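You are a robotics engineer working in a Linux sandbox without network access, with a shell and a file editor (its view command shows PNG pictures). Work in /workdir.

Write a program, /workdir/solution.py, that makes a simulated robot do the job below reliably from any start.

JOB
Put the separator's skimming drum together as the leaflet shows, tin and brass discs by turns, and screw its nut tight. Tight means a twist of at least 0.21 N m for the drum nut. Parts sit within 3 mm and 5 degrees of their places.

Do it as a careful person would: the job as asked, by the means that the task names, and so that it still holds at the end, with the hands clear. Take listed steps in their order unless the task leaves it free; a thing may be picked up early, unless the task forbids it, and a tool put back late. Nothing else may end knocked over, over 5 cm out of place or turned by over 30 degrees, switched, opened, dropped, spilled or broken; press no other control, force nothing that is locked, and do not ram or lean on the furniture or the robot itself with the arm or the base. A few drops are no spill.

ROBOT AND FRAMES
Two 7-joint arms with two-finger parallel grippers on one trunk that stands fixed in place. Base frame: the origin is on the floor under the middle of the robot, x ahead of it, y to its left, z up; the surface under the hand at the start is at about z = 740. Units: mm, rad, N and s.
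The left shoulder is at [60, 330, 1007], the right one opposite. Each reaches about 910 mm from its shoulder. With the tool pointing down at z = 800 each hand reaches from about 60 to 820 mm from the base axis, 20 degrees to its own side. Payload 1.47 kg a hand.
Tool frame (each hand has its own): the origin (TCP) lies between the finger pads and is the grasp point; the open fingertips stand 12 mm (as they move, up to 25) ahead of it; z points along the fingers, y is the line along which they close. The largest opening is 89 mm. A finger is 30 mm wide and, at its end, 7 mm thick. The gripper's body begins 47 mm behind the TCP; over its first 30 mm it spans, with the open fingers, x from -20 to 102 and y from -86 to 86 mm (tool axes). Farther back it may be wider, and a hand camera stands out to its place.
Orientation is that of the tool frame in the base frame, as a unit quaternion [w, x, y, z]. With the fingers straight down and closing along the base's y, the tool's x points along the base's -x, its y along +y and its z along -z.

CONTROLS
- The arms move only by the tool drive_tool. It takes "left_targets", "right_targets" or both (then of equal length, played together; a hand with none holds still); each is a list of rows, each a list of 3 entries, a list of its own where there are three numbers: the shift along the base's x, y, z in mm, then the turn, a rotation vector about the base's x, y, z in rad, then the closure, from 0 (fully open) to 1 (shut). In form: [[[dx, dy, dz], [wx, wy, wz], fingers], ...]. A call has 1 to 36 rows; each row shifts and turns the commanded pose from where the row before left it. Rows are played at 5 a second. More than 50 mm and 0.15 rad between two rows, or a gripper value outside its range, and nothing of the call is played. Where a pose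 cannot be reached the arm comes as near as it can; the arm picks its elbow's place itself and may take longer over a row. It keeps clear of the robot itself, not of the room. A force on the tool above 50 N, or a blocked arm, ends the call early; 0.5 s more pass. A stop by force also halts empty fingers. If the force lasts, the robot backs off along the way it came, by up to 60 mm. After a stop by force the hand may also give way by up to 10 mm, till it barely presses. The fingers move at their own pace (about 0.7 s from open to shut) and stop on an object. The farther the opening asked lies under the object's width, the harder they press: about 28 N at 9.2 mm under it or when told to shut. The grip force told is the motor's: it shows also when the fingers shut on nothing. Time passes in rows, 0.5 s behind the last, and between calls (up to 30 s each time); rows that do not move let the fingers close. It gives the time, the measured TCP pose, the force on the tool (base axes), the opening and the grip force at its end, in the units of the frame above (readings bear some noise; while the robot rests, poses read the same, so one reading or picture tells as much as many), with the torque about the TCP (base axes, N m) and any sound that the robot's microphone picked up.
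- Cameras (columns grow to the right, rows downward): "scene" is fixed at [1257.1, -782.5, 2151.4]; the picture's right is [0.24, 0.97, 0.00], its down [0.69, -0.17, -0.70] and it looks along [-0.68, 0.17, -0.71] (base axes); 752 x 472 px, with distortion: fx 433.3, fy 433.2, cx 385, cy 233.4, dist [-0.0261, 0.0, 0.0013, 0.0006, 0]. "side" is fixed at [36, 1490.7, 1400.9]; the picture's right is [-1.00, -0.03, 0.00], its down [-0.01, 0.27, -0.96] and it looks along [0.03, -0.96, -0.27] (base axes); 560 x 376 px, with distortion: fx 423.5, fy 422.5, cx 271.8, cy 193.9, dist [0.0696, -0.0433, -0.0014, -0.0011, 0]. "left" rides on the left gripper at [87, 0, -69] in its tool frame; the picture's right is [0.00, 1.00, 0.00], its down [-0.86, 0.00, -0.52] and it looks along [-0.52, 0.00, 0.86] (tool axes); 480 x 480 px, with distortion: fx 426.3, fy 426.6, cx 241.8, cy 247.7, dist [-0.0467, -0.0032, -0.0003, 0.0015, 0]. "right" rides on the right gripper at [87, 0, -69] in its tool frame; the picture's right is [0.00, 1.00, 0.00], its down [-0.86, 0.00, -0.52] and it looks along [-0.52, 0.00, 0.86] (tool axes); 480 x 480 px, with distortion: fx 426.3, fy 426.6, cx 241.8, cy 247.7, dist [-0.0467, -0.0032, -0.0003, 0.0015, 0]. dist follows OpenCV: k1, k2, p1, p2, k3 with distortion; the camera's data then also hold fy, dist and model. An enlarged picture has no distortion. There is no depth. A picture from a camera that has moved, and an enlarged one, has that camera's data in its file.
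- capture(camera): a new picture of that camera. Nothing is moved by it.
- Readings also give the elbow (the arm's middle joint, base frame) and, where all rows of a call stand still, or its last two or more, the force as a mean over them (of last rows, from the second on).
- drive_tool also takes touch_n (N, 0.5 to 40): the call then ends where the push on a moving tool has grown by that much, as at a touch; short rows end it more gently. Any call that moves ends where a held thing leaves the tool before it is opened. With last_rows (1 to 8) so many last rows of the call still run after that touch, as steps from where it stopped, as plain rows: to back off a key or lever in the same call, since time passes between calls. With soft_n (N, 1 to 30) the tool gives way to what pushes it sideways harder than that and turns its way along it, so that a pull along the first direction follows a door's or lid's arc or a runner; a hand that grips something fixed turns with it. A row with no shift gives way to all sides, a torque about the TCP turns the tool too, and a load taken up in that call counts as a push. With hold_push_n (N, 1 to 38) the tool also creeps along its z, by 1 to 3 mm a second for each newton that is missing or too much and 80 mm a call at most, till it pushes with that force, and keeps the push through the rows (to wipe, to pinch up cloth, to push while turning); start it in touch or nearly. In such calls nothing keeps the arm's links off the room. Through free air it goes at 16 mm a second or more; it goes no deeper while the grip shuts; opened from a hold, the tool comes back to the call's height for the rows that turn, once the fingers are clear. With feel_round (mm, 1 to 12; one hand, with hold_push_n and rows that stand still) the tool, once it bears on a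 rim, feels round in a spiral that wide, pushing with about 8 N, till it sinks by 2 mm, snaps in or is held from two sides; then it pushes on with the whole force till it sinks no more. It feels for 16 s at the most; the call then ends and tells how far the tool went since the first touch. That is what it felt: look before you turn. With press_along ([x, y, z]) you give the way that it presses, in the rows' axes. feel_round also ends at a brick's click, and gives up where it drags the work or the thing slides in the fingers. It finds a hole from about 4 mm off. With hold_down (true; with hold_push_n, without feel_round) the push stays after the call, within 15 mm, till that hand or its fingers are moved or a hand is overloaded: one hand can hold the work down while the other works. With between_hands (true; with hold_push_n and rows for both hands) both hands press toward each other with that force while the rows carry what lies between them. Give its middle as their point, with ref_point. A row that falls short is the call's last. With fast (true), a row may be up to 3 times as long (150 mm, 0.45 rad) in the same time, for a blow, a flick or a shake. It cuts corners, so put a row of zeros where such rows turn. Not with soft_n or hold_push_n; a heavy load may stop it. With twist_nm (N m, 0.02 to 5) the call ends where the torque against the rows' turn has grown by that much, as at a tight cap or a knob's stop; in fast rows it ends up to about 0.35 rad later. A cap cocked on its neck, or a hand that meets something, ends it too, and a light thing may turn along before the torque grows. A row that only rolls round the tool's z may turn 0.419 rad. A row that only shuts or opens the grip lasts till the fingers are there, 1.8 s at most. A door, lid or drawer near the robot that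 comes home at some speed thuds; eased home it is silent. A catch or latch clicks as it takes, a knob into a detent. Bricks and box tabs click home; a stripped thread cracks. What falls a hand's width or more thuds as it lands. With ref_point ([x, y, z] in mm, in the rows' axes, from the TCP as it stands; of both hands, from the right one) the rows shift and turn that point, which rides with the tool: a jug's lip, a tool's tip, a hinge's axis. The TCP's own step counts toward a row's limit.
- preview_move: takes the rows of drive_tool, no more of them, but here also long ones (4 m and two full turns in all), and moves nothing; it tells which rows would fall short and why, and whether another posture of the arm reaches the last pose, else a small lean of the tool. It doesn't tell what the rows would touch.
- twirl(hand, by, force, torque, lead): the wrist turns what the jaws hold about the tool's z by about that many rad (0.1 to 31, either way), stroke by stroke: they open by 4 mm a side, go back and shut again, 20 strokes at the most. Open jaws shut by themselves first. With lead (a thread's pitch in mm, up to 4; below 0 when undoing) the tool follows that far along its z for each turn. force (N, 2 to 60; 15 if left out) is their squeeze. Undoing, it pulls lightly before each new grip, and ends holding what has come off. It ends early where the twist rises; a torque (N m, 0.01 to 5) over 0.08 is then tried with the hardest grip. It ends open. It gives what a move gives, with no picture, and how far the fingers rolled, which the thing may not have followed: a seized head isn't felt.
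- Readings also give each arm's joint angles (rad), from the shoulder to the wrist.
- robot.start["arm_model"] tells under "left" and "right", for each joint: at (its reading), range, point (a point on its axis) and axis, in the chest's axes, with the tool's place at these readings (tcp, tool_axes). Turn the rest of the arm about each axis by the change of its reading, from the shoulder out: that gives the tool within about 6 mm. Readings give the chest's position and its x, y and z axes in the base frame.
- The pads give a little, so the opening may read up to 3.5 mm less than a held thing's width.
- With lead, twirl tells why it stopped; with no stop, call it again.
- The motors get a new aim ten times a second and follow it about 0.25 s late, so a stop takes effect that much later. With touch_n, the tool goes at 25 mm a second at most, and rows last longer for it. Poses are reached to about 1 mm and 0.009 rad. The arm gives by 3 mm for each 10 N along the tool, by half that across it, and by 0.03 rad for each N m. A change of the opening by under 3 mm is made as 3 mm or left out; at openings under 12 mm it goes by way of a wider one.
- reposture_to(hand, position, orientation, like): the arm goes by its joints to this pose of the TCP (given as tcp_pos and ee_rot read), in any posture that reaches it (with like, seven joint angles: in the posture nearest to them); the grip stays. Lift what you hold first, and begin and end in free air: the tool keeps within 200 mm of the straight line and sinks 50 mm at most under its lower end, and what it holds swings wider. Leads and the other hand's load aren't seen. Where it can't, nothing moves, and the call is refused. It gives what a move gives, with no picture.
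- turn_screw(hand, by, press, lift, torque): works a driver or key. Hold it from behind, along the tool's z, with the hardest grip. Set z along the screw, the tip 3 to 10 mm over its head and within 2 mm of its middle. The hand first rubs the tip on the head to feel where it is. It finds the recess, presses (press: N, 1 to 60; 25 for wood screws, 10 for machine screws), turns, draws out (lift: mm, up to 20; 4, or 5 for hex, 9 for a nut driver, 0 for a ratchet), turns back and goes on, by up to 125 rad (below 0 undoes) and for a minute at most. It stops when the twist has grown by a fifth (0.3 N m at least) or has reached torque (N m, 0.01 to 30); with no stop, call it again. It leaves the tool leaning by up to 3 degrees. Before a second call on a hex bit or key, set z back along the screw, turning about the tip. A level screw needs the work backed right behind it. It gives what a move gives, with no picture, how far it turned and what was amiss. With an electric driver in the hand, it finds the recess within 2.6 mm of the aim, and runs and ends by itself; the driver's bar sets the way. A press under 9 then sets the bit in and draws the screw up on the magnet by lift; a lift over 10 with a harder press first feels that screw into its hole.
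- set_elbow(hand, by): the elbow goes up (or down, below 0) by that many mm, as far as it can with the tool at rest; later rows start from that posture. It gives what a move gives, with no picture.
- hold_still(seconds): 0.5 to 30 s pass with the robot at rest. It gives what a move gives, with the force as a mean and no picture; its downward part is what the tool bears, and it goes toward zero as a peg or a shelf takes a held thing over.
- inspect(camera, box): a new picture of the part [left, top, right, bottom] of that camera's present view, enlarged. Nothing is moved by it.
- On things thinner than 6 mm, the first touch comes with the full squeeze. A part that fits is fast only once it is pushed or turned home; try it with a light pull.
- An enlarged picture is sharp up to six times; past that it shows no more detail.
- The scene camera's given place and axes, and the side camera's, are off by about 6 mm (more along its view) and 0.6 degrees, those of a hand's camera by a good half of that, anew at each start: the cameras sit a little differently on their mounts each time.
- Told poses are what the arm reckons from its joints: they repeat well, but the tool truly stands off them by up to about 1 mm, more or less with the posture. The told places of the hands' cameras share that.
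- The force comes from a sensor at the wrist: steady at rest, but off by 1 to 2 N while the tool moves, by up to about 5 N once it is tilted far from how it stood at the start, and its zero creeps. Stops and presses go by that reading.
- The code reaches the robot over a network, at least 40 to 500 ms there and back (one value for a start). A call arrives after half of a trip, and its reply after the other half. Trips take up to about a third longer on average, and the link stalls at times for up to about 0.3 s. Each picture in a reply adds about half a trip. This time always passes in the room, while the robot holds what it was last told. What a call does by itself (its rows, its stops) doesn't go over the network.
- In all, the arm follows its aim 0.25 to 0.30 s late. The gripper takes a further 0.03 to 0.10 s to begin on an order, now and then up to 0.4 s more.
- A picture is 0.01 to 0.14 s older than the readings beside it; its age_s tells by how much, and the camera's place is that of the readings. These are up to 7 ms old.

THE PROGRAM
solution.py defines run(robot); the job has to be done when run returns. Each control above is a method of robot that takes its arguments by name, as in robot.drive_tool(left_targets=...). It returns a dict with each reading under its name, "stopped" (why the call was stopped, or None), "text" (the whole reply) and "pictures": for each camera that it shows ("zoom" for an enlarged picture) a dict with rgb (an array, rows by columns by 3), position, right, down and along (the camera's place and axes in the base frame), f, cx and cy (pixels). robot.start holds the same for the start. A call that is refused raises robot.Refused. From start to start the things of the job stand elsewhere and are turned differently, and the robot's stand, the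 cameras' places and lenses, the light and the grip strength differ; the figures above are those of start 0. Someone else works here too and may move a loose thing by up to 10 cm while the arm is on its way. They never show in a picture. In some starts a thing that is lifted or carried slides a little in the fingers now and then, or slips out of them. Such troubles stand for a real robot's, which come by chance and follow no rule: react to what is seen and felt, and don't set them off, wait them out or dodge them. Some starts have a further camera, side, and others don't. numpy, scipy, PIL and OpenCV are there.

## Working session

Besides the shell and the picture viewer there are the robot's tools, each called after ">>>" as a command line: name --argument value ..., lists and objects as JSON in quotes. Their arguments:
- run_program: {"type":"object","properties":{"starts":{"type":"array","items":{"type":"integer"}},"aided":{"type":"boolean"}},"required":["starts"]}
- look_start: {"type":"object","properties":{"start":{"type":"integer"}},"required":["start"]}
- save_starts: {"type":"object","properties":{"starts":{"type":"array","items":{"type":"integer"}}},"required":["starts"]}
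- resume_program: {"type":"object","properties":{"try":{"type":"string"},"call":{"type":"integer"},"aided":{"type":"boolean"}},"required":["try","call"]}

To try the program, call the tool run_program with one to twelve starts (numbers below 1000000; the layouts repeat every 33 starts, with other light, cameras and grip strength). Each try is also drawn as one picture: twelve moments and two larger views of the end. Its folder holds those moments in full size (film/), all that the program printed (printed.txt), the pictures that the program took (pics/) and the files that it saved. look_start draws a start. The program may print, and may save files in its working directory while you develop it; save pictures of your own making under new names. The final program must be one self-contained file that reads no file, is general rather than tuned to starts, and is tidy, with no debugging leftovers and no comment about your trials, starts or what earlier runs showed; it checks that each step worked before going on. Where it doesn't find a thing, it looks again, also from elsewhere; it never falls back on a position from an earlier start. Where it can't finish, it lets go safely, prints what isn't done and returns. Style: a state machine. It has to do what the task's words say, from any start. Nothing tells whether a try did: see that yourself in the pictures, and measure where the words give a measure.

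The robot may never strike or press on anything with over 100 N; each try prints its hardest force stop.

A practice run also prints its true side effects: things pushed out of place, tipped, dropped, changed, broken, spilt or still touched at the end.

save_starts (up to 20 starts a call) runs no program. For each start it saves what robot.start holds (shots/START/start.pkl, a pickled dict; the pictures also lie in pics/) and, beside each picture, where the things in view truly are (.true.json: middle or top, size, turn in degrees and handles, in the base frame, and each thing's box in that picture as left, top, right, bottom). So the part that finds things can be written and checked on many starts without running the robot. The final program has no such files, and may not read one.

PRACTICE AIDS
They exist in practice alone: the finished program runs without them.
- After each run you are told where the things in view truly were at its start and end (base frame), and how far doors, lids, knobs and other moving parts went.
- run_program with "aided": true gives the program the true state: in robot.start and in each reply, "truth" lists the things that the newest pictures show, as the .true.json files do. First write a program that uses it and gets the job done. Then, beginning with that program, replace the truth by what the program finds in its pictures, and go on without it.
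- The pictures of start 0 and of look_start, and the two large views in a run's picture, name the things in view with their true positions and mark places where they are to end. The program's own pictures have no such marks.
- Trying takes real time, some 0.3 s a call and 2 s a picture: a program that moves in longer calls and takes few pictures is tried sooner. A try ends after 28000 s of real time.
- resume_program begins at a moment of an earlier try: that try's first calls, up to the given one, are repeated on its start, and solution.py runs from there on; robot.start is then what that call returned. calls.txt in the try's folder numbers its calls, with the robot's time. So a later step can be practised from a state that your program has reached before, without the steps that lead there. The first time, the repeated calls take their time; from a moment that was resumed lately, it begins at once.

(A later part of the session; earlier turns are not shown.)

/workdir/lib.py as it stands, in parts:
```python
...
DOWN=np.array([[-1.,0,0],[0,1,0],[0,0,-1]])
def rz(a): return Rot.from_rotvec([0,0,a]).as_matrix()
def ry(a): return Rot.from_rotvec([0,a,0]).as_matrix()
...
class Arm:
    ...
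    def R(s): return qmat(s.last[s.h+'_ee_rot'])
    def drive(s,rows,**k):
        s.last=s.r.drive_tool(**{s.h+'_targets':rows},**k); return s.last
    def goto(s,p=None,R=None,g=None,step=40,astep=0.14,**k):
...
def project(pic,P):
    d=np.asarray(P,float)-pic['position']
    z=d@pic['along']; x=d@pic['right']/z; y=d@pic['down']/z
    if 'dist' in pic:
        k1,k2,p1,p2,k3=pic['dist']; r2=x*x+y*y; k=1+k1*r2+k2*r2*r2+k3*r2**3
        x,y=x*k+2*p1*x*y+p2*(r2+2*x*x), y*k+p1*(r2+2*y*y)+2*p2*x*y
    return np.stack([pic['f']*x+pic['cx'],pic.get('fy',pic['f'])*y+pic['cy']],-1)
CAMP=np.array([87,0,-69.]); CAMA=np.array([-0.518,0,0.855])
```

>>> run_program --starts '[0]' --aided true

```text
start 0: the program crashed; ended at 19 s after 22 calls; force stops 0; side effects: none; picture: runs/004_start0/film.png
truly, at the start (base frame, mm): sealing ring middle [730.0, 130.0, 762.0], turned -90.0 degrees; tin disc middle [555.0, 125.0, 775.0], turned -90.0 degrees; brass disc middle [555.0, -105.0, 775.0], turned -90.0 degrees; tin disc middle [555.0, 215.0, 775.0], turned -90.0 degrees; brass disc middle [555.0, -195.0, 775.0], turned -90.0 degrees; tin disc middle [640.0, 125.0, 775.0], turned -90.0 degrees; brass disc middle [640.0, -105.0, 775.0], turned -90.0 degrees; tin disc middle [640.0, 215.0, 775.0], turned -90.0 degrees; dividing disc middle [640.0, -195.0, 779.0], turned -90.0 degrees; drum hood middle [730.0, -110.0, 781.0], turned -90.0 degrees; drum nut middle [765.0, -19.0, 758.0], turned 151.0 degrees; drum foot middle [600.0, 10.0, 800.0], turned -90.0 degrees; drying board middle [640.0, 10.0, 763.0], turned -90.0 degrees
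truly, at the end (base frame, mm): sealing ring middle [730.0, 130.0, 762.0], turned -90.0 degrees; tin disc middle [555.0, 125.0, 775.0], turned -90.0 degrees; brass disc middle [555.0, -105.0, 775.0], turned -90.0 degrees; tin disc middle [555.0, 215.0, 775.0], turned -90.0 degrees; brass disc middle [555.0, -195.0, 775.0], turned -90.0 degrees; tin disc middle [640.0, 125.0, 775.0], turned -90.0 degrees; brass disc middle [640.0, -105.0, 775.0], turned -90.0 degrees; tin disc middle [640.0, 215.0, 775.0], turned -90.0 degrees; dividing disc middle [640.0, -195.0, 779.0], turned -90.0 degrees; drum hood middle [730.0, -110.0, 781.0], turned -90.0 degrees; drum nut middle [765.0, -19.0, 758.0], turned 151.0 degrees; drum foot middle [600.0, 10.0, 800.0], turned -90.0 degrees; drying board middle [640.0, 10.0, 763.0], turned -90.0 degrees; skimming drum leaflet middle [909.0, -21.0, 873.0], turned -91.0 degrees; yellow t-shirt middle [643.0, 319.0, 572.0], its own corners (two of the hem, then the upper outer ends) [[564.0, 315.0, 541.0], [636.0, 323.0, 541.0], [692.0, 221.0, 541.0], [588.0, 396.0, 541.0]], the middle of its top edge [727.0, 297.0, 545.0], 21% lying open
Traceback (most recent call last):
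  File "solution.py", line 56, in run
    view('ring_top',[730,130,762],ry(0.3)@DOWN,220,50)
    ~~~~^^^^^^^^^^^^^^^^^^^^^^^^^^^^^^^^^^^^^^^^^^^^^^
  File "solution.py", line 51, in view
    o=robot.inspect(camera='left',box=[int(u[0]-h),int(u[1]-h),int(u[0]+h),int(u[1]+h)]); save(o,name)
Refused: 567 is not a number from 0 to 480
```

```bash
cd /workdir; ls . runs/004_start0; cat > mont.py <<'E'
import cv2, numpy as np, sys
out=sys.argv[1]; n=int(sys.argv[2]); fs=sys.argv[3:]
ims=[]
for f in fs:
    im=cv2.imread(f)
    s=480/max(im.shape[:2]); im=cv2.resize(im,None,fx=s,fy=s,interpolation=cv2.INTER_AREA)
    c=np.zeros((480,480,3),np.uint8); c[:im.shape[0],:im.shape[1]]=im[:480,:480]
    cv2.putText(c,f.split('/')[-1][:-4],(4,16),0,0.5,(0,255,255),1); ims.append(c)
while len(ims)%n: ims.append(np.zeros_like(ims[0]))
cv2.imwrite(out,np.vstack([np.hstack(ims[i:i+n]) for i in range(0,len(ims),n)]))
E
D=$(dirname $(find . -name leaf0.png | head -1)); echo $D; python3 mont.py view/leaf.png 3 $(for i in 8 7 6 5 4 3 2 1 0; do echo $D/leaf$i.png; done)
```

```text
.:
explore1.py
explore2.py
lib.py
pics
runs
shots
solution.py
start0
view

runs/004_start0:
calls.txt
film
film.png
foot_top.png
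leaf.png
leaf0.png
leaf1.png
leaf2.png
leaf3.png
leaf4.png
leaf5.png
leaf6.png
leaf7.png
leaf8.png
pics
printed.txt
solution.py
tin_top.png
./runs/004_start0
```

View /workdir/view/leaf.png

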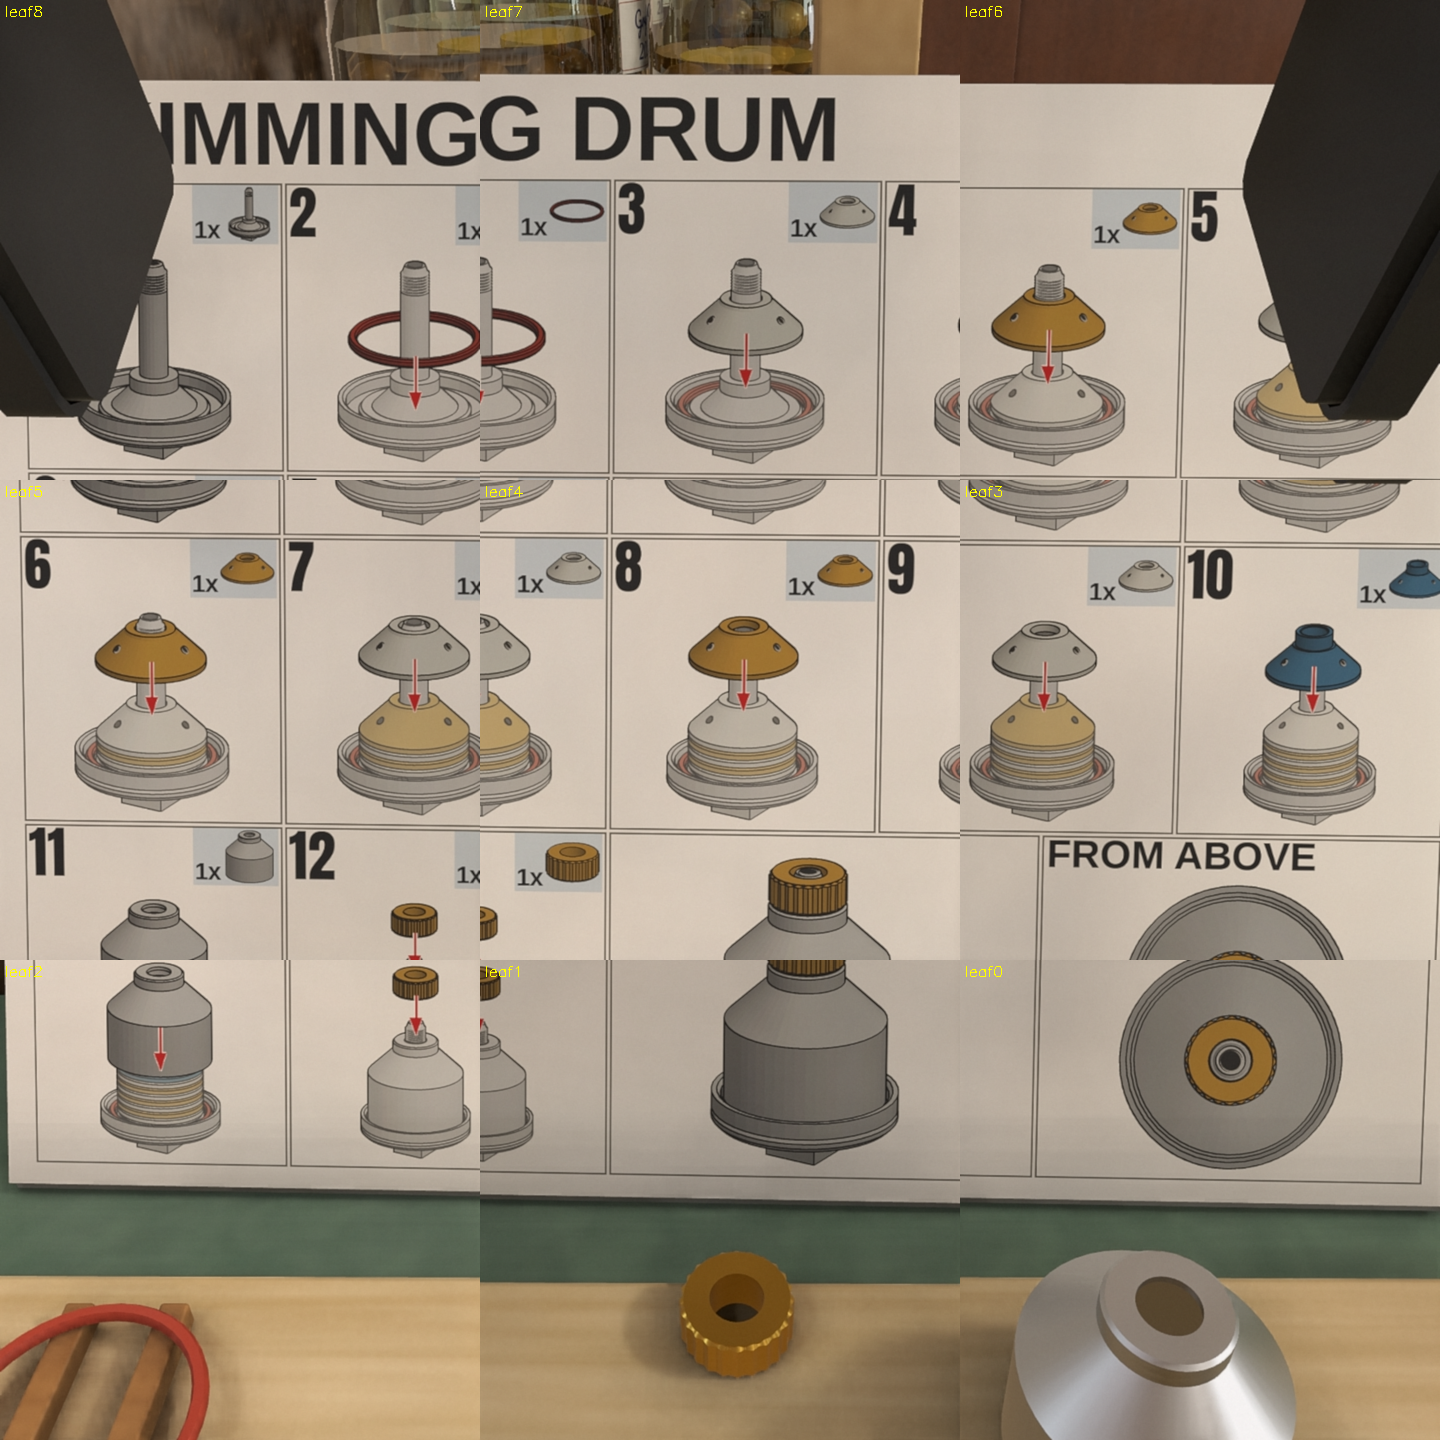

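```bash
cd /workdir; cat > explore2.py <<'E'
from PIL import Image
def run(robot):
    L=Arm(robot,'left'); Rr=Arm(robot,'right')
    def save(o,n,k='zoom'): Image.fromarray(o['pictures'][k]['rgb'][::-1,::-1]).save(n+'.png')
    Rr.goto([400,-400,1050])
    def view(name,P,R,dist,half):
        P=np.array(P,float)
        t=P-dist*(R@CAMA)-R@CAMP
        o=L.goto(t,R); print(name,t.round(),L.p,o['stopped'])
        pic=robot.capture(camera='left')['pictures']['left']
        u=project(pic,P); h=half*426/dist
        b=np.clip([u[0]-h,u[1]-h,u[0]+h,u[1]+h],0,480).astype(int).tolist()
        o=robot.inspect(camera='left',box=b); save(o,name)
    L.goto([500,0,1000],DOWN)
    view('ring_top',[730,130,762],DOWN,200,50)
    view('nut_top',[765,-19,758],DOWN,220,25)
    view('hood_top',[730,-110,781],DOWN,220,50)
    view('div_top',[640,-195,779],DOWN,220,35)
    L.goto([500,0,1000],DOWN)
    Rs=ry(-0.65)@DOWN
    view('foot_side',[600,10,800],Rs,260,60)
    view('tin_side',[555,125,775],Rs,260,35)
    view('brass_side',[555,-105,775],Rs,260,35)
    L.goto([450,0,950],DOWN)
    Rs=ry(-0.55)@DOWN
    view('div_side',[640,-195,779],Rs,300,40)
    view('hood_side',[730,-110,781],Rs,380,50)
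    view('nut_side',[765,-19,758],Rs,380,25)
    view('ring_side',[730,130,762],Rs,380,50)
E
cat lib.py explore2.py > solution.py
```

```text
(no output)
```

>>> run_program --starts '[0]' --aided true

```text
start 0: the program crashed; ended at 12 s after 11 calls; force stops 0; side effects: none; picture: runs/005_start0/film.png
truly, at the start (base frame, mm): sealing ring middle [730.0, 130.0, 762.0], turned -90.0 degrees; tin disc middle [555.0, 125.0, 775.0], turned -90.0 degrees; brass disc middle [555.0, -105.0, 775.0], turned -90.0 degrees; tin disc middle [555.0, 215.0, 775.0], turned -90.0 degrees; brass disc middle [555.0, -195.0, 775.0], turned -90.0 degrees; tin disc middle [640.0, 125.0, 775.0], turned -90.0 degrees; brass disc middle [640.0, -105.0, 775.0], turned -90.0 degrees; tin disc middle [640.0, 215.0, 775.0], turned -90.0 degrees; dividing disc middle [640.0, -195.0, 779.0], turned -90.0 degrees; drum hood middle [730.0, -110.0, 781.0], turned -90.0 degrees; drum nut middle [765.0, -19.0, 758.0], turned 151.0 degrees; drum foot middle [600.0, 10.0, 800.0], turned -90.0 degrees; drying board middle [640.0, 10.0, 763.0], turned -90.0 degrees
truly, at the end (base frame, mm): sealing ring middle [730.0, 130.0, 762.0], turned -90.0 degrees; tin disc middle [555.0, 125.0, 775.0], turned -90.0 degrees; brass disc middle [555.0, -105.0, 775.0], turned -90.0 degrees; tin disc middle [555.0, 215.0, 775.0], turned -90.0 degrees; brass disc middle [555.0, -195.0, 775.0], turned -90.0 degrees; tin disc middle [640.0, 125.0, 775.0], turned -90.0 degrees; brass disc middle [640.0, -105.0, 775.0], turned -90.0 degrees; tin disc middle [640.0, 215.0, 775.0], turned -90.0 degrees; dividing disc middle [640.0, -195.0, 779.0], turned -90.0 degrees; drum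 hood middle [730.0, -110.0, 781.0], turned -90.0 degrees; drum nut middle [765.0, -19.0, 758.0], turned 151.0 degrees; drying board middle [640.0, 10.0, 763.0], turned -90.0 degrees; drum foot middle [600.0, 10.0, 800.0], turned -90.0 degrees; skimming drum leaflet middle [909.0, -21.0, 873.0], turned -91.0 degrees; yellow t-shirt middle [643.0, 319.0, 572.0], its own corners (two of the hem, then the upper outer ends) [[564.0, 315.0, 541.0], [636.0, 323.0, 541.0], [692.0, 221.0, 541.0], [588.0, 396.0, 541.0]], the middle of its top edge [727.0, 297.0, 545.0], 21% lying open; half-litre mushroom jar middle [1121.0, -24.0, 977.0], turned -11.0 degrees
ring_top [713. 130. 864.] [713.2 130.3 865.1] None
nut_top [738. -19. 877.] [723.6  63.3 869.5] None
hood_top [ 703. -110.  900.] [720.2  53.2 870.9] None
Traceback (most recent call last):
  File "solution.py", line 51, in run
    view('hood_top',[730,-110,781],DOWN,220,50)
    ~~~~^^^^^^^^^^^^^^^^^^^^^^^^^^^^^^^^^^^^^^^
  File "solution.py", line 47, in view
    o=robot.inspect(camera='left',box=b); save(o,name)
Refused: the box must be [left, top, right, bottom]
```

```bash
cd /workdir; cat > explore2.py <<'E'
from PIL import Image
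def run(robot):
    L=Arm(robot,'left'); Rr=Arm(robot,'right')
    def save(o,n,k='zoom'): Image.fromarray(o['pictures'][k]['rgb'][::-1,::-1]).save(n+'.png')
    Rr.goto([400,-400,1050])
    def view(A,name,P,R,dist,half):
        P=np.array(P,float)
        t=P-dist*(R@CAMA)-R@CAMP
        o=A.goto(t,R); print(name,t.round(),A.p,o['stopped'])
        if np.linalg.norm(t-A.p)>3: print(o['text'])
        pic=robot.capture(camera=A.h)['pictures'][A.h]
        u=project(pic,P); h=half*426/dist
        b=np.clip([u[0]-h,u[1]-h,u[0]+h,u[1]+h],0,480).astype(int).tolist()
        try:
            o=robot.inspect(camera=A.h,box=b); save(o,name)
        except robot.Refused as e: print(e)
    L.goto([500,100,1000],DOWN)
    Rs=ry(-0.55)@DOWN
    view(L,'foot_side',[600,10,800],Rs,280,60)
    view(L,'tin_side',[555,125,775],Rs,280,35)
    view(L,'ring_side',[730,130,762],ry(-0.4)@DOWN,330,50)
    L.goto([400,400,1050],DOWN)
    view(Rr,'div_top',[640,-195,779],DOWN,220,35)
    view(Rr,'hood_top',[730,-110,781],DOWN,260,50)
    Rr.goto([450,-200,950],DOWN)
    view(Rr,'div_side',[640,-195,779],Rs,330,40)
    view(Rr,'hood_side',[730,-110,781],Rs,400,50)
    view(Rr,'nut_side',[765,-19,758],Rs,450,25)
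    view(Rr,'brass_side',[555,-195,775],ry(-0.8)@DOWN,420,35)
    o=robot.inspect(camera='side',box=[60,170,260,330]); save(o,'sidecam')
E
cat lib.py explore2.py > solution.py
```

```text
(no output)
```

>>> run_program --starts '[0]'

```text
start 0: the program ran to its end; ended at 34 s after 32 calls; force stops 0; side effects: none; picture: runs/006_start0/film.png
truly, at the start (base frame, mm): sealing ring middle [730.0, 130.0, 762.0], turned -90.0 degrees; tin disc middle [555.0, 125.0, 775.0], turned -90.0 degrees; brass disc middle [555.0, -105.0, 775.0], turned -90.0 degrees; tin disc middle [555.0, 215.0, 775.0], turned -90.0 degrees; brass disc middle [555.0, -195.0, 775.0], turned -90.0 degrees; tin disc middle [640.0, 125.0, 775.0], turned -90.0 degrees; brass disc middle [640.0, -105.0, 775.0], turned -90.0 degrees; tin disc middle [640.0, 215.0, 775.0], turned -90.0 degrees; dividing disc middle [640.0, -195.0, 779.0], turned -90.0 degrees; drum hood middle [730.0, -110.0, 781.0], turned -90.0 degrees; drum nut middle [765.0, -19.0, 758.0], turned 151.0 degrees; drum foot middle [600.0, 10.0, 800.0], turned -90.0 degrees; drying board middle [640.0, 10.0, 763.0], turned -90.0 degrees
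truly, at the end (base frame, mm): sealing ring middle [730.0, 130.0, 762.0], turned -90.0 degrees; tin disc middle [555.0, 125.0, 775.0], turned -90.0 degrees; brass disc middle [555.0, -105.0, 775.0], turned -90.0 degrees; tin disc middle [555.0, 215.0, 775.0], turned -90.0 degrees; brass disc middle [555.0, -195.0, 775.0], turned -90.0 degrees; tin disc middle [640.0, 125.0, 775.0], turned -90.0 degrees; brass disc middle [640.0, -105.0, 775.0], turned -90.0 degrees; tin disc middle [640.0, 215.0, 775.0], turned -90.0 degrees; dividing disc middle [640.0, -195.0, 779.0], turned -90.0 degrees; drum hood middle [730.0, -110.0, 781.0], turned -90.0 degrees; drum nut middle [765.0, -19.0, 758.0], turned 151.0 degrees; drum foot middle [600.0, 10.0, 800.0], turned -90.0 degrees; drying board middle [640.0, 10.0, 763.0], turned -90.0 degrees
foot_side [461.  10. 915.] [461.8   9.8 915.7] None
tin_side [416. 125. 890.] [415.8 124.9 889.6] None
ring_side [570. 130. 926.] [570.5 130.  925.9] None
div_top [ 613. -195.  898.] [ 613.1 -194.6  897.8] None
hood_top [ 682. -110.  934.] [ 682.3 -112.1  934.4] None
div_side [ 457. -195.  917.] [ 457.6 -195.3  917. ] None
hood_side [ 485. -110.  951.] [ 484.8 -109.7  951.8] None
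nut_side [475. -19. 951.] [475.6 -19.4 950.6] None
brass_side [ 256. -195.  883.] [ 280.6 -173.1  891.3] None
time_s: 32.3
left_tcp_pos: [399.7, 400.2, 1050.2]
left_ee_rot: [0.001, 0.0, 1.0, 0.0]
left_force: [-0.2, -0.3, -0.1]
left_wrist_torque: [0.03, -0.04, -0.01]
left_opening: 88.8
left_grip_force: 0.0
left_joint angles: [0.78, -0.663, -0.726, 2.211, -0.424, 1.466, -2.925]
left_elbow: [-22.0, 460.1, 1262.1]
right_tcp_pos: [280.6, -173.1, 891.3]
right_ee_rot: [0.375, -0.001, 0.927, -0.002]
right_force: [-0.7, 0.2, 0.3]
right_wrist_torque: [-0.08, -0.05, 0.02]
right_opening: 88.8
right_grip_force: 0.1
right_joint angles: [1.932, -1.504, -0.843, 3.161, -1.566, 1.77, -1.244]
right_elbow: [199.2, -587.1, 1060.9]
right hand out of reach, approached as far as the arm can: row 8 (row 8: joint 4 at its end (1 is at the shoulder); short by 34.0 mm and 0.035 rad)
right joints allow a turn about the tool's z of: [4.189, -1.745]
chest position: [-0.1, 0.1, 1006.9]
chest axes: [[1.0, 0.0002, 0.0001], [-0.0002, 1.0, 0.0], [-0.0001, 0.0, 1.0]]
```

```bash
cd /workdir; R=runs/006_start0; python3 mont.py view/a.png 4 runs/004_start0/foot_top.png runs/004_start0/tin_top.png runs/005_start0/ring_top.png $R/foot_side.png $R/tin_side.png $R/ring_side.png $R/div_top.png $R/hood_top.png $R/div_side.png $R/hood_side.png $R/nut_side.png $R/brass_side.png
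```

```text
(no output)
```

View /workdir/view/a.png

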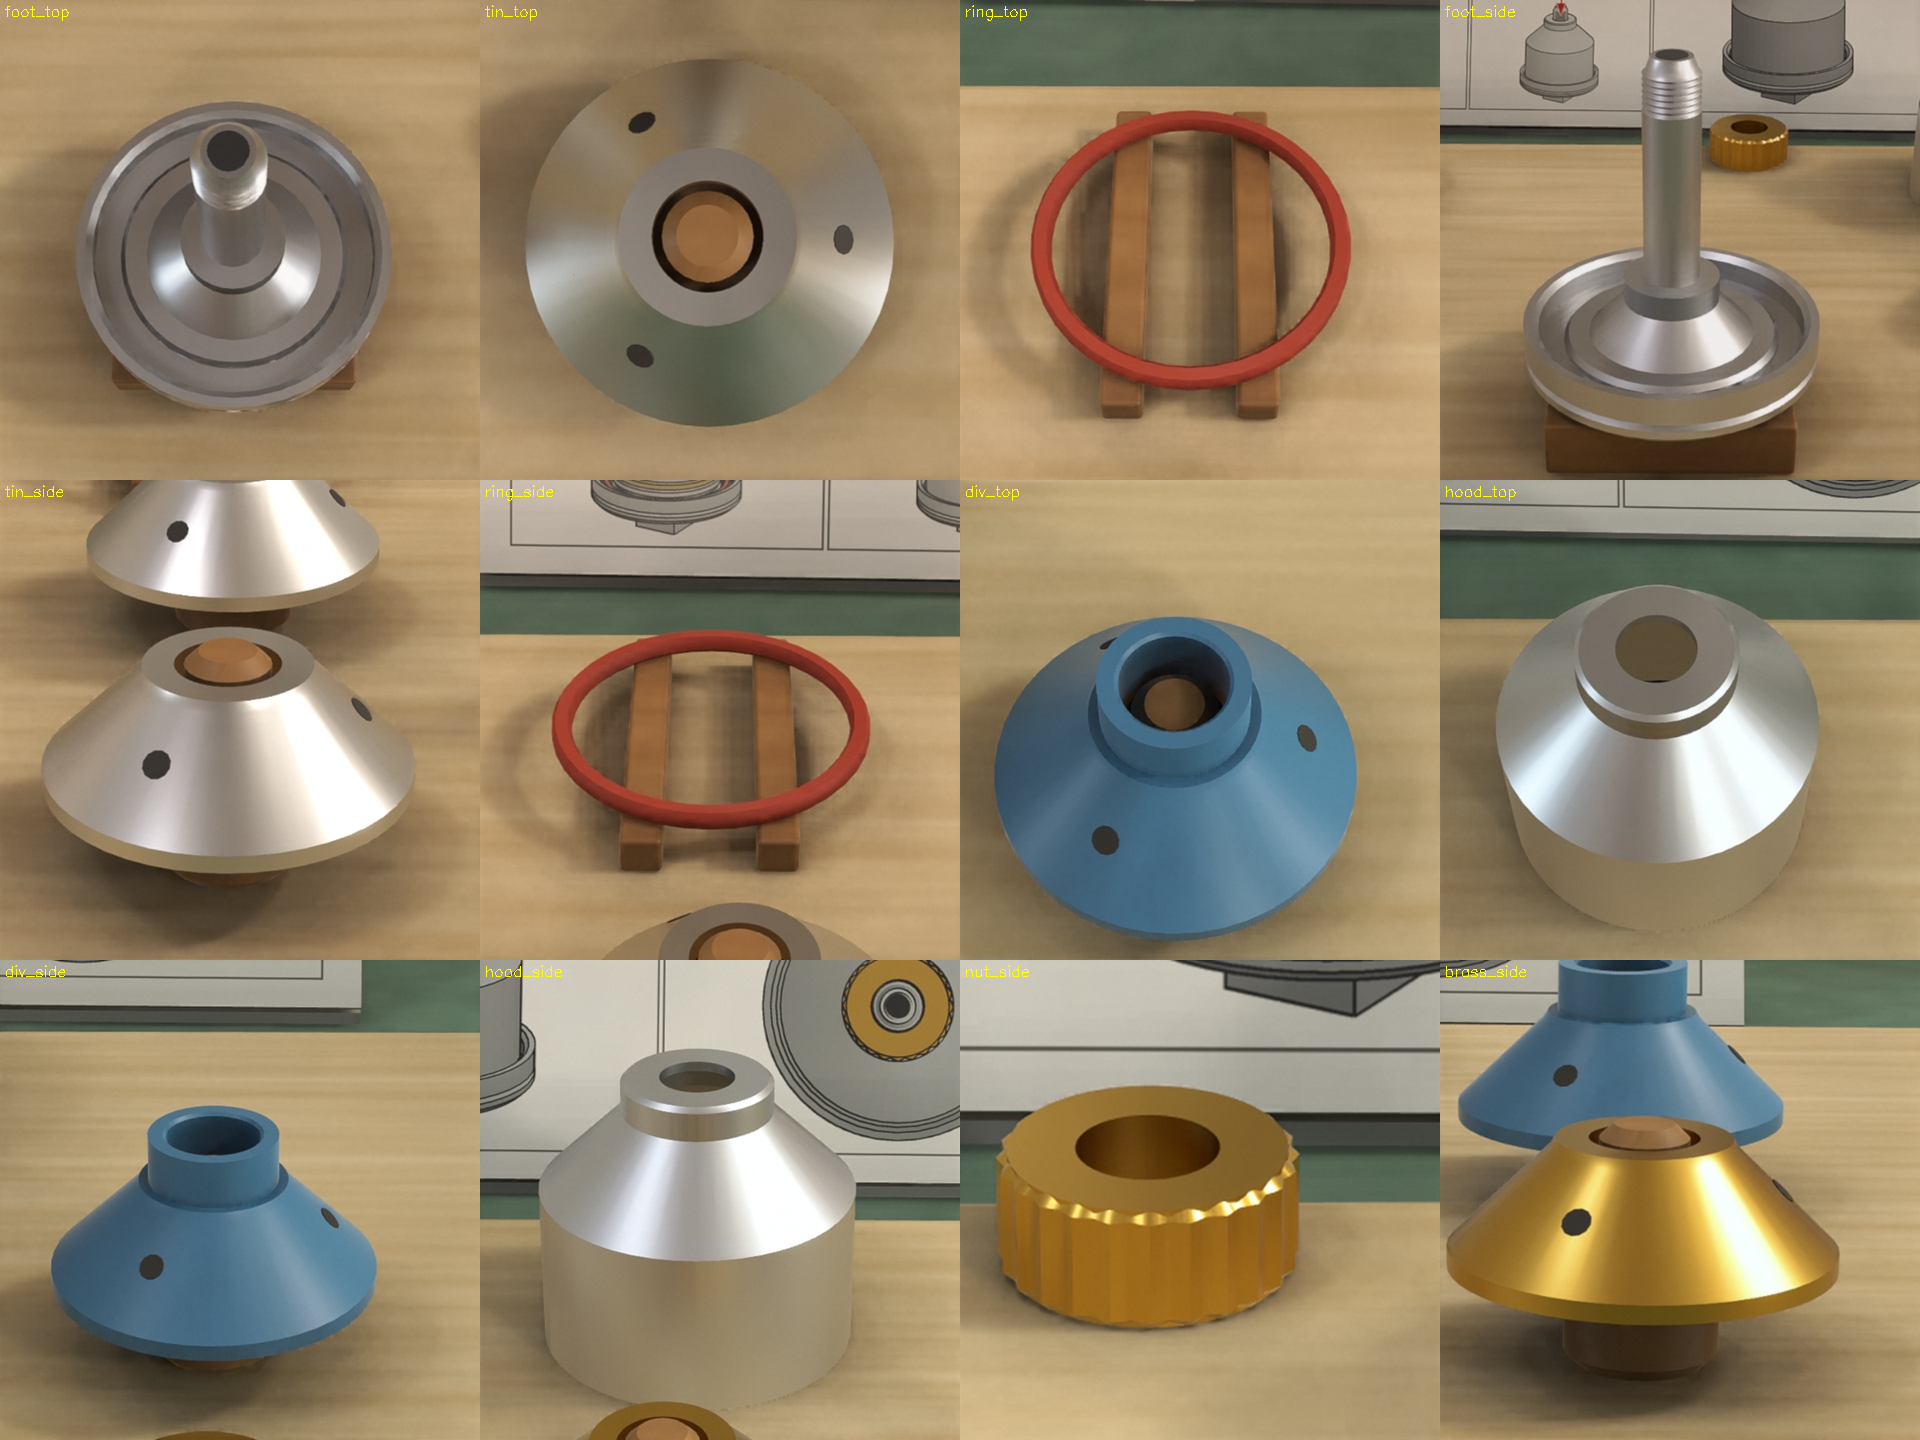

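```bash
cd /workdir; cat >> lib.py <<'E'
from PIL import Image
def tip(w):
    s=(w-88.8)/110+0.6448
    return 12+55*math.sqrt(1-s*s)-42.04
def truth(o,name):
    return [t for t in o['truth'] if t['name']==name] if isinstance(o['truth'],list) else o['truth']
_n=[0]
def snap(robot,cam,name,P=None,half=60,flip=False,pic=None):
    _n[0]+=1
    if P is None:
        o=robot.capture(camera=cam); im=o['pictures'][cam]['rgb']
    else:
        pic=pic or (robot.capture(camera=cam)['pictures'][cam] if cam in('left','right') else START['pictures'][cam])
        u=project(pic,P); h=half*pic['f']/np.linalg.norm(np.array(P)-pic['position'])
        H,W=pic['rgb'].shape[:2]
        b=np.clip([u[0]-h,u[1]-h,u[0]+h,u[1]+h],0,[W,H,W,H]).astype(int).tolist()
        o=robot.inspect(camera=cam,box=b); im=o['pictures']['zoom']['rgb']
    if cam in('left','right'): im=im[::-1,::-1]
    Image.fromarray(im).save(f's{_n[0]:02d}_{name}.png'); return o
def show(A,tag=''):
    o=A.last; h=A.h
    print(tag,'t',o['time_s'],'p',o[h+'_tcp_pos'],'F',o[h+'_force'],'T',o[h+'_wrist_torque'],'open',o[h+'_opening'],'gf',o[h+'_grip_force'],'stop',o['stopped'],{k:v for k,v in o.items() if k not in BASE})
BASE={'stopped','text','time_s','truth','pictures','chest position','chest axes'}|{h+'_'+k for h in('left','right') for k in('tcp_pos','ee_rot','force','wrist_torque','opening','grip_force','joint angles','elbow')}|{h+" joints allow a turn about the tool's z of" for h in('left','right')}
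import pickle
START=None
E
cat > t1.py <<'E'
def run(robot):
    global START; START=robot.start
    L=Arm(robot,'left'); Rr=Arm(robot,'right')
    print(robot.start['truth'] if not isinstance(robot.start['truth'],list) else robot.start['truth'][:2])
    Rr.goto([440,-200,900],rz(0.8)@ry(-0.5)@DOWN); show(Rr)
    L.goto([600,130,900],DOWN); show(L)
    for g in (0.1,0.2,0.3,0.5,0.7,0.9,1.0,0.12):
        L.goto(g=g); show(L,g)
    for i in range(3):
        L.drive([[[0,0,0],[0,0,0],L.g]]); show(L,'zero')
    for i in range(4):
        L.drive([[[0.3,0,0],[0,0,0],L.g]]); show(L,'0.3')
    L.goto([730,130,820]); show(L); L.goto([730,130,820]); show(L)
    snap(robot,'left','above')
    L.goto([730,130,757+tip(65)],touch_n=4); show(L); L.goto([730,130,757+tip(65)]); show(L)
    for g in (0.2,0.25,0.29,0.33):
        L.goto(g=g); show(L,g)
    snap(robot,'left','grip')
    L.goto([730,130,820]); show(L)
    snap(robot,'left','lift')
    snap(robot,'side','lift',[730,130,800])
    L.goto([690,130,885]); L.goto([600,10,885]); L.goto([600,10,885]); show(L)
    o=snap(robot,'left','over'); print(truth(o,'sealing ring'))
    snap(robot,'right','over')
    L.goto([600,10,803],touch_n=3); show(L)
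    o=snap(robot,'left','low'); print(truth(o,'sealing ring'))
    snap(robot,'right','low',[600,10,800])
    L.goto([600,10,780],touch_n=3,step=2); show(L)
    o=snap(robot,'right','low',[600,10,800]); print(truth(o,'sealing ring'))
    L.goto(g=0.15); show(L)
    L.goto([600,10,880]); 
    o=snap(robot,'left','after'); print(truth(o,'sealing ring'))
    snap(robot,'right','after',[600,10,800])
E
cat lib.py t1.py > solution.py
```

```text
(no output)
```

>>> run_program --starts '[0]' --aided true

```text
start 0: the program ran to its end; ended at 56 s after 47 calls; force stops 0; side effects: none; picture: runs/007_start0/film.png
truly, at the start (base frame, mm): sealing ring middle [730.0, 130.0, 762.0], turned -90.0 degrees; tin disc middle [555.0, 125.0, 775.0], turned -90.0 degrees; brass disc middle [555.0, -105.0, 775.0], turned -90.0 degrees; tin disc middle [555.0, 215.0, 775.0], turned -90.0 degrees; brass disc middle [555.0, -195.0, 775.0], turned -90.0 degrees; tin disc middle [640.0, 125.0, 775.0], turned -90.0 degrees; brass disc middle [640.0, -105.0, 775.0], turned -90.0 degrees; tin disc middle [640.0, 215.0, 775.0], turned -90.0 degrees; dividing disc middle [640.0, -195.0, 779.0], turned -90.0 degrees; drum hood middle [730.0, -110.0, 781.0], turned -90.0 degrees; drum nut middle [765.0, -19.0, 758.0], turned 151.0 degrees; drum foot middle [600.0, 10.0, 800.0], turned -90.0 degrees; drying board middle [640.0, 10.0, 763.0], turned -90.0 degrees
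truly, at the end (base frame, mm): sealing ring middle [730.0, 130.0, 762.0], turned -90.0 degrees; tin disc middle [555.0, 125.0, 775.0], turned -90.0 degrees; brass disc middle [555.0, -105.0, 775.0], turned -90.0 degrees; tin disc middle [555.0, 215.0, 775.0], turned -90.0 degrees; brass disc middle [555.0, -195.0, 775.0], turned -90.0 degrees; tin disc middle [640.0, 125.0, 775.0], turned -90.0 degrees; brass disc middle [640.0, -105.0, 775.0], turned -90.0 degrees; tin disc middle [640.0, 215.0, 775.0], turned -90.0 degrees; dividing disc middle [640.0, -195.0, 779.0], turned -90.0 degrees; drum hood middle [730.0, -110.0, 781.0], turned -90.0 degrees; drum nut middle [765.0, -19.0, 758.0], turned 151.0 degrees; drum foot middle [600.0, 10.0, 800.0], turned -90.0 degrees; drying board middle [640.0, 10.0, 763.0], turned -90.0 degrees; skimming drum leaflet middle [909.0, -21.0, 873.0], turned -91.0 degrees; yellow t-shirt middle [643.0, 319.0, 572.0], its own corners (two of the hem, then the upper outer ends) [[564.0, 315.0, 541.0], [636.0, 323.0, 541.0], [692.0, 221.0, 541.0], [588.0, 396.0, 541.0]], the middle of its top edge [727.0, 297.0, 545.0], 21% lying open
, 0.1, -0.3] T [-0.04, 0.01, 0.01] open 78.7 gf 0.1 stop None {}
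 t 30.1 p [730.1, 130.1, 775.7] F [-0.1, -0.1, 0.1] T [0.0, -0.03, 0.0] open 78.7 gf 0.0 stop None {}
 t 31.1 p [730.0, 130.3, 777.5] F [-0.1, -0.2, -0.1] T [0.02, -0.01, 0.01] open 78.7 gf 0.1 stop None {}
0.2 t 32.3 p [730.0, 130.3, 777.5] F [-0.1, 0.1, -0.3] T [-0.02, -0.01, 0.01] open 70.8 gf 0.0 stop None {'left_mean force': [-0.15, 0.05, -0.06], 'right_mean force': [0.1, -0.2, -0.09]}
0.25 t 33.3 p [730.0, 130.2, 777.5] F [-0.2, -0.1, 0.2] T [0.0, -0.03, 0.01] open 66.9 gf 0.1 stop None {'left_mean force': [-0.16, 0.04, -0.02], 'right_mean force': [0.11, -0.14, -0.08]}
0.29 t 34.8 p [730.0, 130.3, 777.5] F [-0.3, 0.1, -0.1] T [-0.02, -0.04, 0.01] open 63.3 gf 0.6 stop None {'left_mean force': [-0.16, 0.02, -0.02], 'right_mean force': [0.12, -0.18, -0.1]}
0.33 t 36.0 p [730.0, 130.3, 777.6] F [-0.2, 0.2, 0.2] T [-0.04, -0.03, 0.01] open 59.9 gf 0.9 stop None {'left_mean force': [-0.22, 0.08, 0.13], 'right_mean force': [0.13, -0.18, -0.12]}
 t 37.7 p [730.0, 129.9, 818.9] F [0.1, 0.1, -0.2] T [-0.03, 0.02, 0.0] open 59.9 gf 0.0 stop None {}
 t 42.8 p [599.4, 8.7, 885.8] F [0.0, 0.1, -0.3] T [-0.02, -0.02, 0.02] open 59.9 gf 0.1 stop None {}
[{'name': 'sealing ring', 'centre': [730.0, 130.0, 762.0], 'size': [65.0, 65.0, 4.0], 'yaw': -90.0, 'tilt': 0, 'foot_top_z': [760.0, 764.0]}]
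 t 48.0 p [600.8, 9.9, 802.3] F [-0.1, 0.3, 0.0] T [-0.04, -0.03, 0.01] open 59.9 gf 0.1 stop None {}
[{'name': 'sealing ring', 'centre': [730.0, 130.0, 762.0], 'size': [65.0, 65.0, 4.0], 'yaw': -90.0, 'tilt': 0, 'foot_top_z': [760.0, 764.0]}]
 t 50.9 p [600.5, 9.4, 800.7] F [0.0, 0.1, 0.1] T [-0.02, -0.01, 0.0] open 59.9 gf 0.0 stop stopped in row 3 (left hand): the force on the tool changed by as much as was asked; the commanded pose now lies on the row's line, as far along as the tool got {'stopped in row 3 (left hand)': "the force on the tool changed by as much as was asked; the commanded pose now lies on the row's line, as far along as the tool got"}
[{'name': 'sealing ring', 'centre': [730.0, 130.0, 762.0], 'size': [65.0, 65.0, 4.0], 'yaw': -90.0, 'tilt': 0, 'foot_top_z': [760.0, 764.0]}]
 t 53.0 p [600.5, 9.4, 800.7] F [-0.1, 0.3, 0.0] T [-0.06, -0.03, 0.01] open 75.9 gf 0.0 stop None {'left_mean force': [-0.04, 0.15, -0.03], 'right_mean force': [-0.44, 0.05, 0.02]}
[{'name': 'sealing ring', 'centre': [730.0, 130.0, 762.0], 'size': [65.0, 65.0, 4.0], 'yaw': -90.0, 'tilt': 0, 'foot_top_z': [760.0, 764.0]}]
```

```bash
cd /workdir; R=runs/007_start0; cut -c1-150 $R/printed.txt | head -30; python3 mont.py view/a.png 4 $R/s0*.png $R/s1*.png
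```

```text
[{'name': 'sealing ring', 'centre': [730.0, 130.0, 762.0], 'size': [65.0, 65.0, 4.0], 'yaw': -90.0, 'tilt': 0, 'foot_top_z': [760.0, 764.0]}, {'name':
 t 2.1 p [439.5, -198.7, 900.0] F [-0.2, 0.5, 0.1] T [-0.09, -0.02, -0.02] open 88.8 gf 0.0 stop None {}
 t 5.3 p [600.4, 130.3, 901.2] F [0.2, 0.0, 0.0] T [-0.02, 0.01, -0.01] open 88.8 gf 0.0 stop None {}
0.1 t 7.2 p [600.4, 130.3, 900.0] F [0.2, 0.5, -0.1] T [-0.07, 0.03, 0.01] open 80.1 gf 0.0 stop None {'left_mean force': [-0.01, 0.2, 0.09], 'right_m
0.2 t 8.4 p [600.4, 130.3, 899.9] F [0.0, 0.5, 0.0] T [-0.07, -0.01, 0.0] open 70.8 gf 0.1 stop None {'left_mean force': [0.04, 0.31, 0.07], 'right_me
0.3 t 9.6 p [600.4, 130.3, 899.9] F [0.2, 0.0, -0.2] T [-0.01, 0.02, 0.01] open 61.9 gf 0.0 stop None {'left_mean force': [0.02, 0.31, 0.06], 'right_m
0.5 t 10.8 p [600.4, 130.3, 899.9] F [-0.1, 0.3, 0.0] T [-0.04, -0.02, 0.01] open 44.8 gf 0.1 stop None {'left_mean force': [0.03, 0.28, 0.06], 'right
0.7 t 12.0 p [600.4, 130.3, 899.9] F [0.0, 0.5, 0.0] T [-0.08, -0.01, 0.01] open 26.9 gf 0.0 stop None {'left_mean force': [0.02, 0.31, 0.03], 'right_
0.9 t 13.2 p [600.4, 130.3, 899.9] F [0.1, 0.4, -0.1] T [-0.06, 0.01, 0.01] open 8.1 gf 0.1 stop None {'left_mean force': [0.02, 0.3, 0.04], 'right_me
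1.0 t 14.4 p [600.4, 130.3, 899.9] F [0.0, 0.4, 0.2] T [-0.07, 0.0, 0.01] open 0.0 gf 22.5 stop None {'left_mean force': [0.03, 0.3, 0.03], 'right_mea
0.12 t 16.0 p [600.4, 130.3, 899.9] F [0.2, 0.3, 0.1] T [-0.06, 0.02, 0.01] open 78.7 gf 0.1 stop None {'left_mean force': [0.03, 0.29, 0.05], 'right_
zero t 17.0 p [600.4, 130.3, 899.9] F [-0.1, 0.6, -0.2] T [-0.09, -0.02, 0.01] open 78.7 gf 0.1 stop None {'left_mean force': [0.0, 0.3, 0.0], 'right_
zero t 18.0 p [600.4, 130.3, 899.9] F [-0.1, 0.2, -0.2] T [-0.03, -0.02, 0.01] open 78.7 gf 0.1 stop None {'left_mean force': [0.0, 0.33, -0.04], 'rig
zero t 19.0 p [600.4, 130.3, 899.9] F [-0.1, 0.3, 0.2] T [-0.04, -0.01, 0.01] open 78.7 gf 0.1 stop None {'left_mean force': [0.0, 0.34, 0.01], 'right
0.3 t 20.0 p [600.4, 130.3, 899.9] F [0.2, 0.4, 0.0] T [-0.06, 0.02, 0.01] open 78.7 gf 0.0 stop None {}
0.3 t 21.0 p [600.4, 130.3, 899.9] F [-0.2, 0.2, 0.1] T [-0.04, -0.03, 0.01] open 78.7 gf 0.2 stop None {}
0.3 t 22.0 p [600.4, 130.3, 899.9] F [0.0, 0.3, 0.2] T [-0.05, 0.0, 0.01] open 78.7 gf 0.1 stop None {}
0.3 t 23.0 p [601.4, 130.0, 899.7] F [0.1, 0.2, -0.2] T [-0.04, 0.0, 0.0] open 78.7 gf 0.0 stop None {}
 t 25.3 p [729.9, 130.2, 821.9] F [0.1, 0.2, 0.0] T [-0.05, 0.02, 0.0] open 78.7 gf 0.1 stop None {}
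 t 27.1 p [730.3, 130.0, 818.9] F [0.2, 0.1, -0.3] T [-0.04, 0.01, 0.01] open 78.7 gf 0.1 stop None {}
 t 30.1 p [730.1, 130.1, 775.7] F [-0.1, -0.1, 0.1] T [0.0, -0.03, 0.0] open 78.7 gf 0.0 stop None {}
 t 31.1 p [730.0, 130.3, 777.5] F [-0.1, -0.2, -0.1] T [0.02, -0.01, 0.01] open 78.7 gf 0.1 stop None {}
0.2 t 32.3 p [730.0, 130.3, 777.5] F [-0.1, 0.1, -0.3] T [-0.02, -0.01, 0.01] open 70.8 gf 0.0 stop None {'left_mean force': [-0.15, 0.05, -0.06], 'ri
0.25 t 33.3 p [730.0, 130.2, 777.5] F [-0.2, -0.1, 0.2] T [0.0, -0.03, 0.01] open 66.9 gf 0.1 stop None {'left_mean force': [-0.16, 0.04, -0.02], 'rig
0.29 t 34.8 p [730.0, 130.3, 777.5] F [-0.3, 0.1, -0.1] T [-0.02, -0.04, 0.01] open 63.3 gf 0.6 stop None {'left_mean force': [-0.16, 0.02, -0.02], 'r
0.33 t 36.0 p [730.0, 130.3, 777.6] F [-0.2, 0.2, 0.2] T [-0.04, -0.03, 0.01] open 59.9 gf 0.9 stop None {'left_mean force': [-0.22, 0.08, 0.13], 'rig
 t 37.7 p [730.0, 129.9, 818.9] F [0.1, 0.1, -0.2] T [-0.03, 0.02, 0.0] open 59.9 gf 0.0 stop None {}
 t 42.8 p [599.4, 8.7, 885.8] F [0.0, 0.1, -0.3] T [-0.02, -0.02, 0.02] open 59.9 gf 0.1 stop None {}
[{'name': 'sealing ring', 'centre': [730.0, 130.0, 762.0], 'size': [65.0, 65.0, 4.0], 'yaw': -90.0, 'tilt': 0, 'foot_top_z': [760.0, 764.0]}]
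 t 48.0 p [600.8, 9.9, 802.3] F [-0.1, 0.3, 0.0] T [-0.04, -0.03, 0.01] open 59.9 gf 0.1 stop None {}
```

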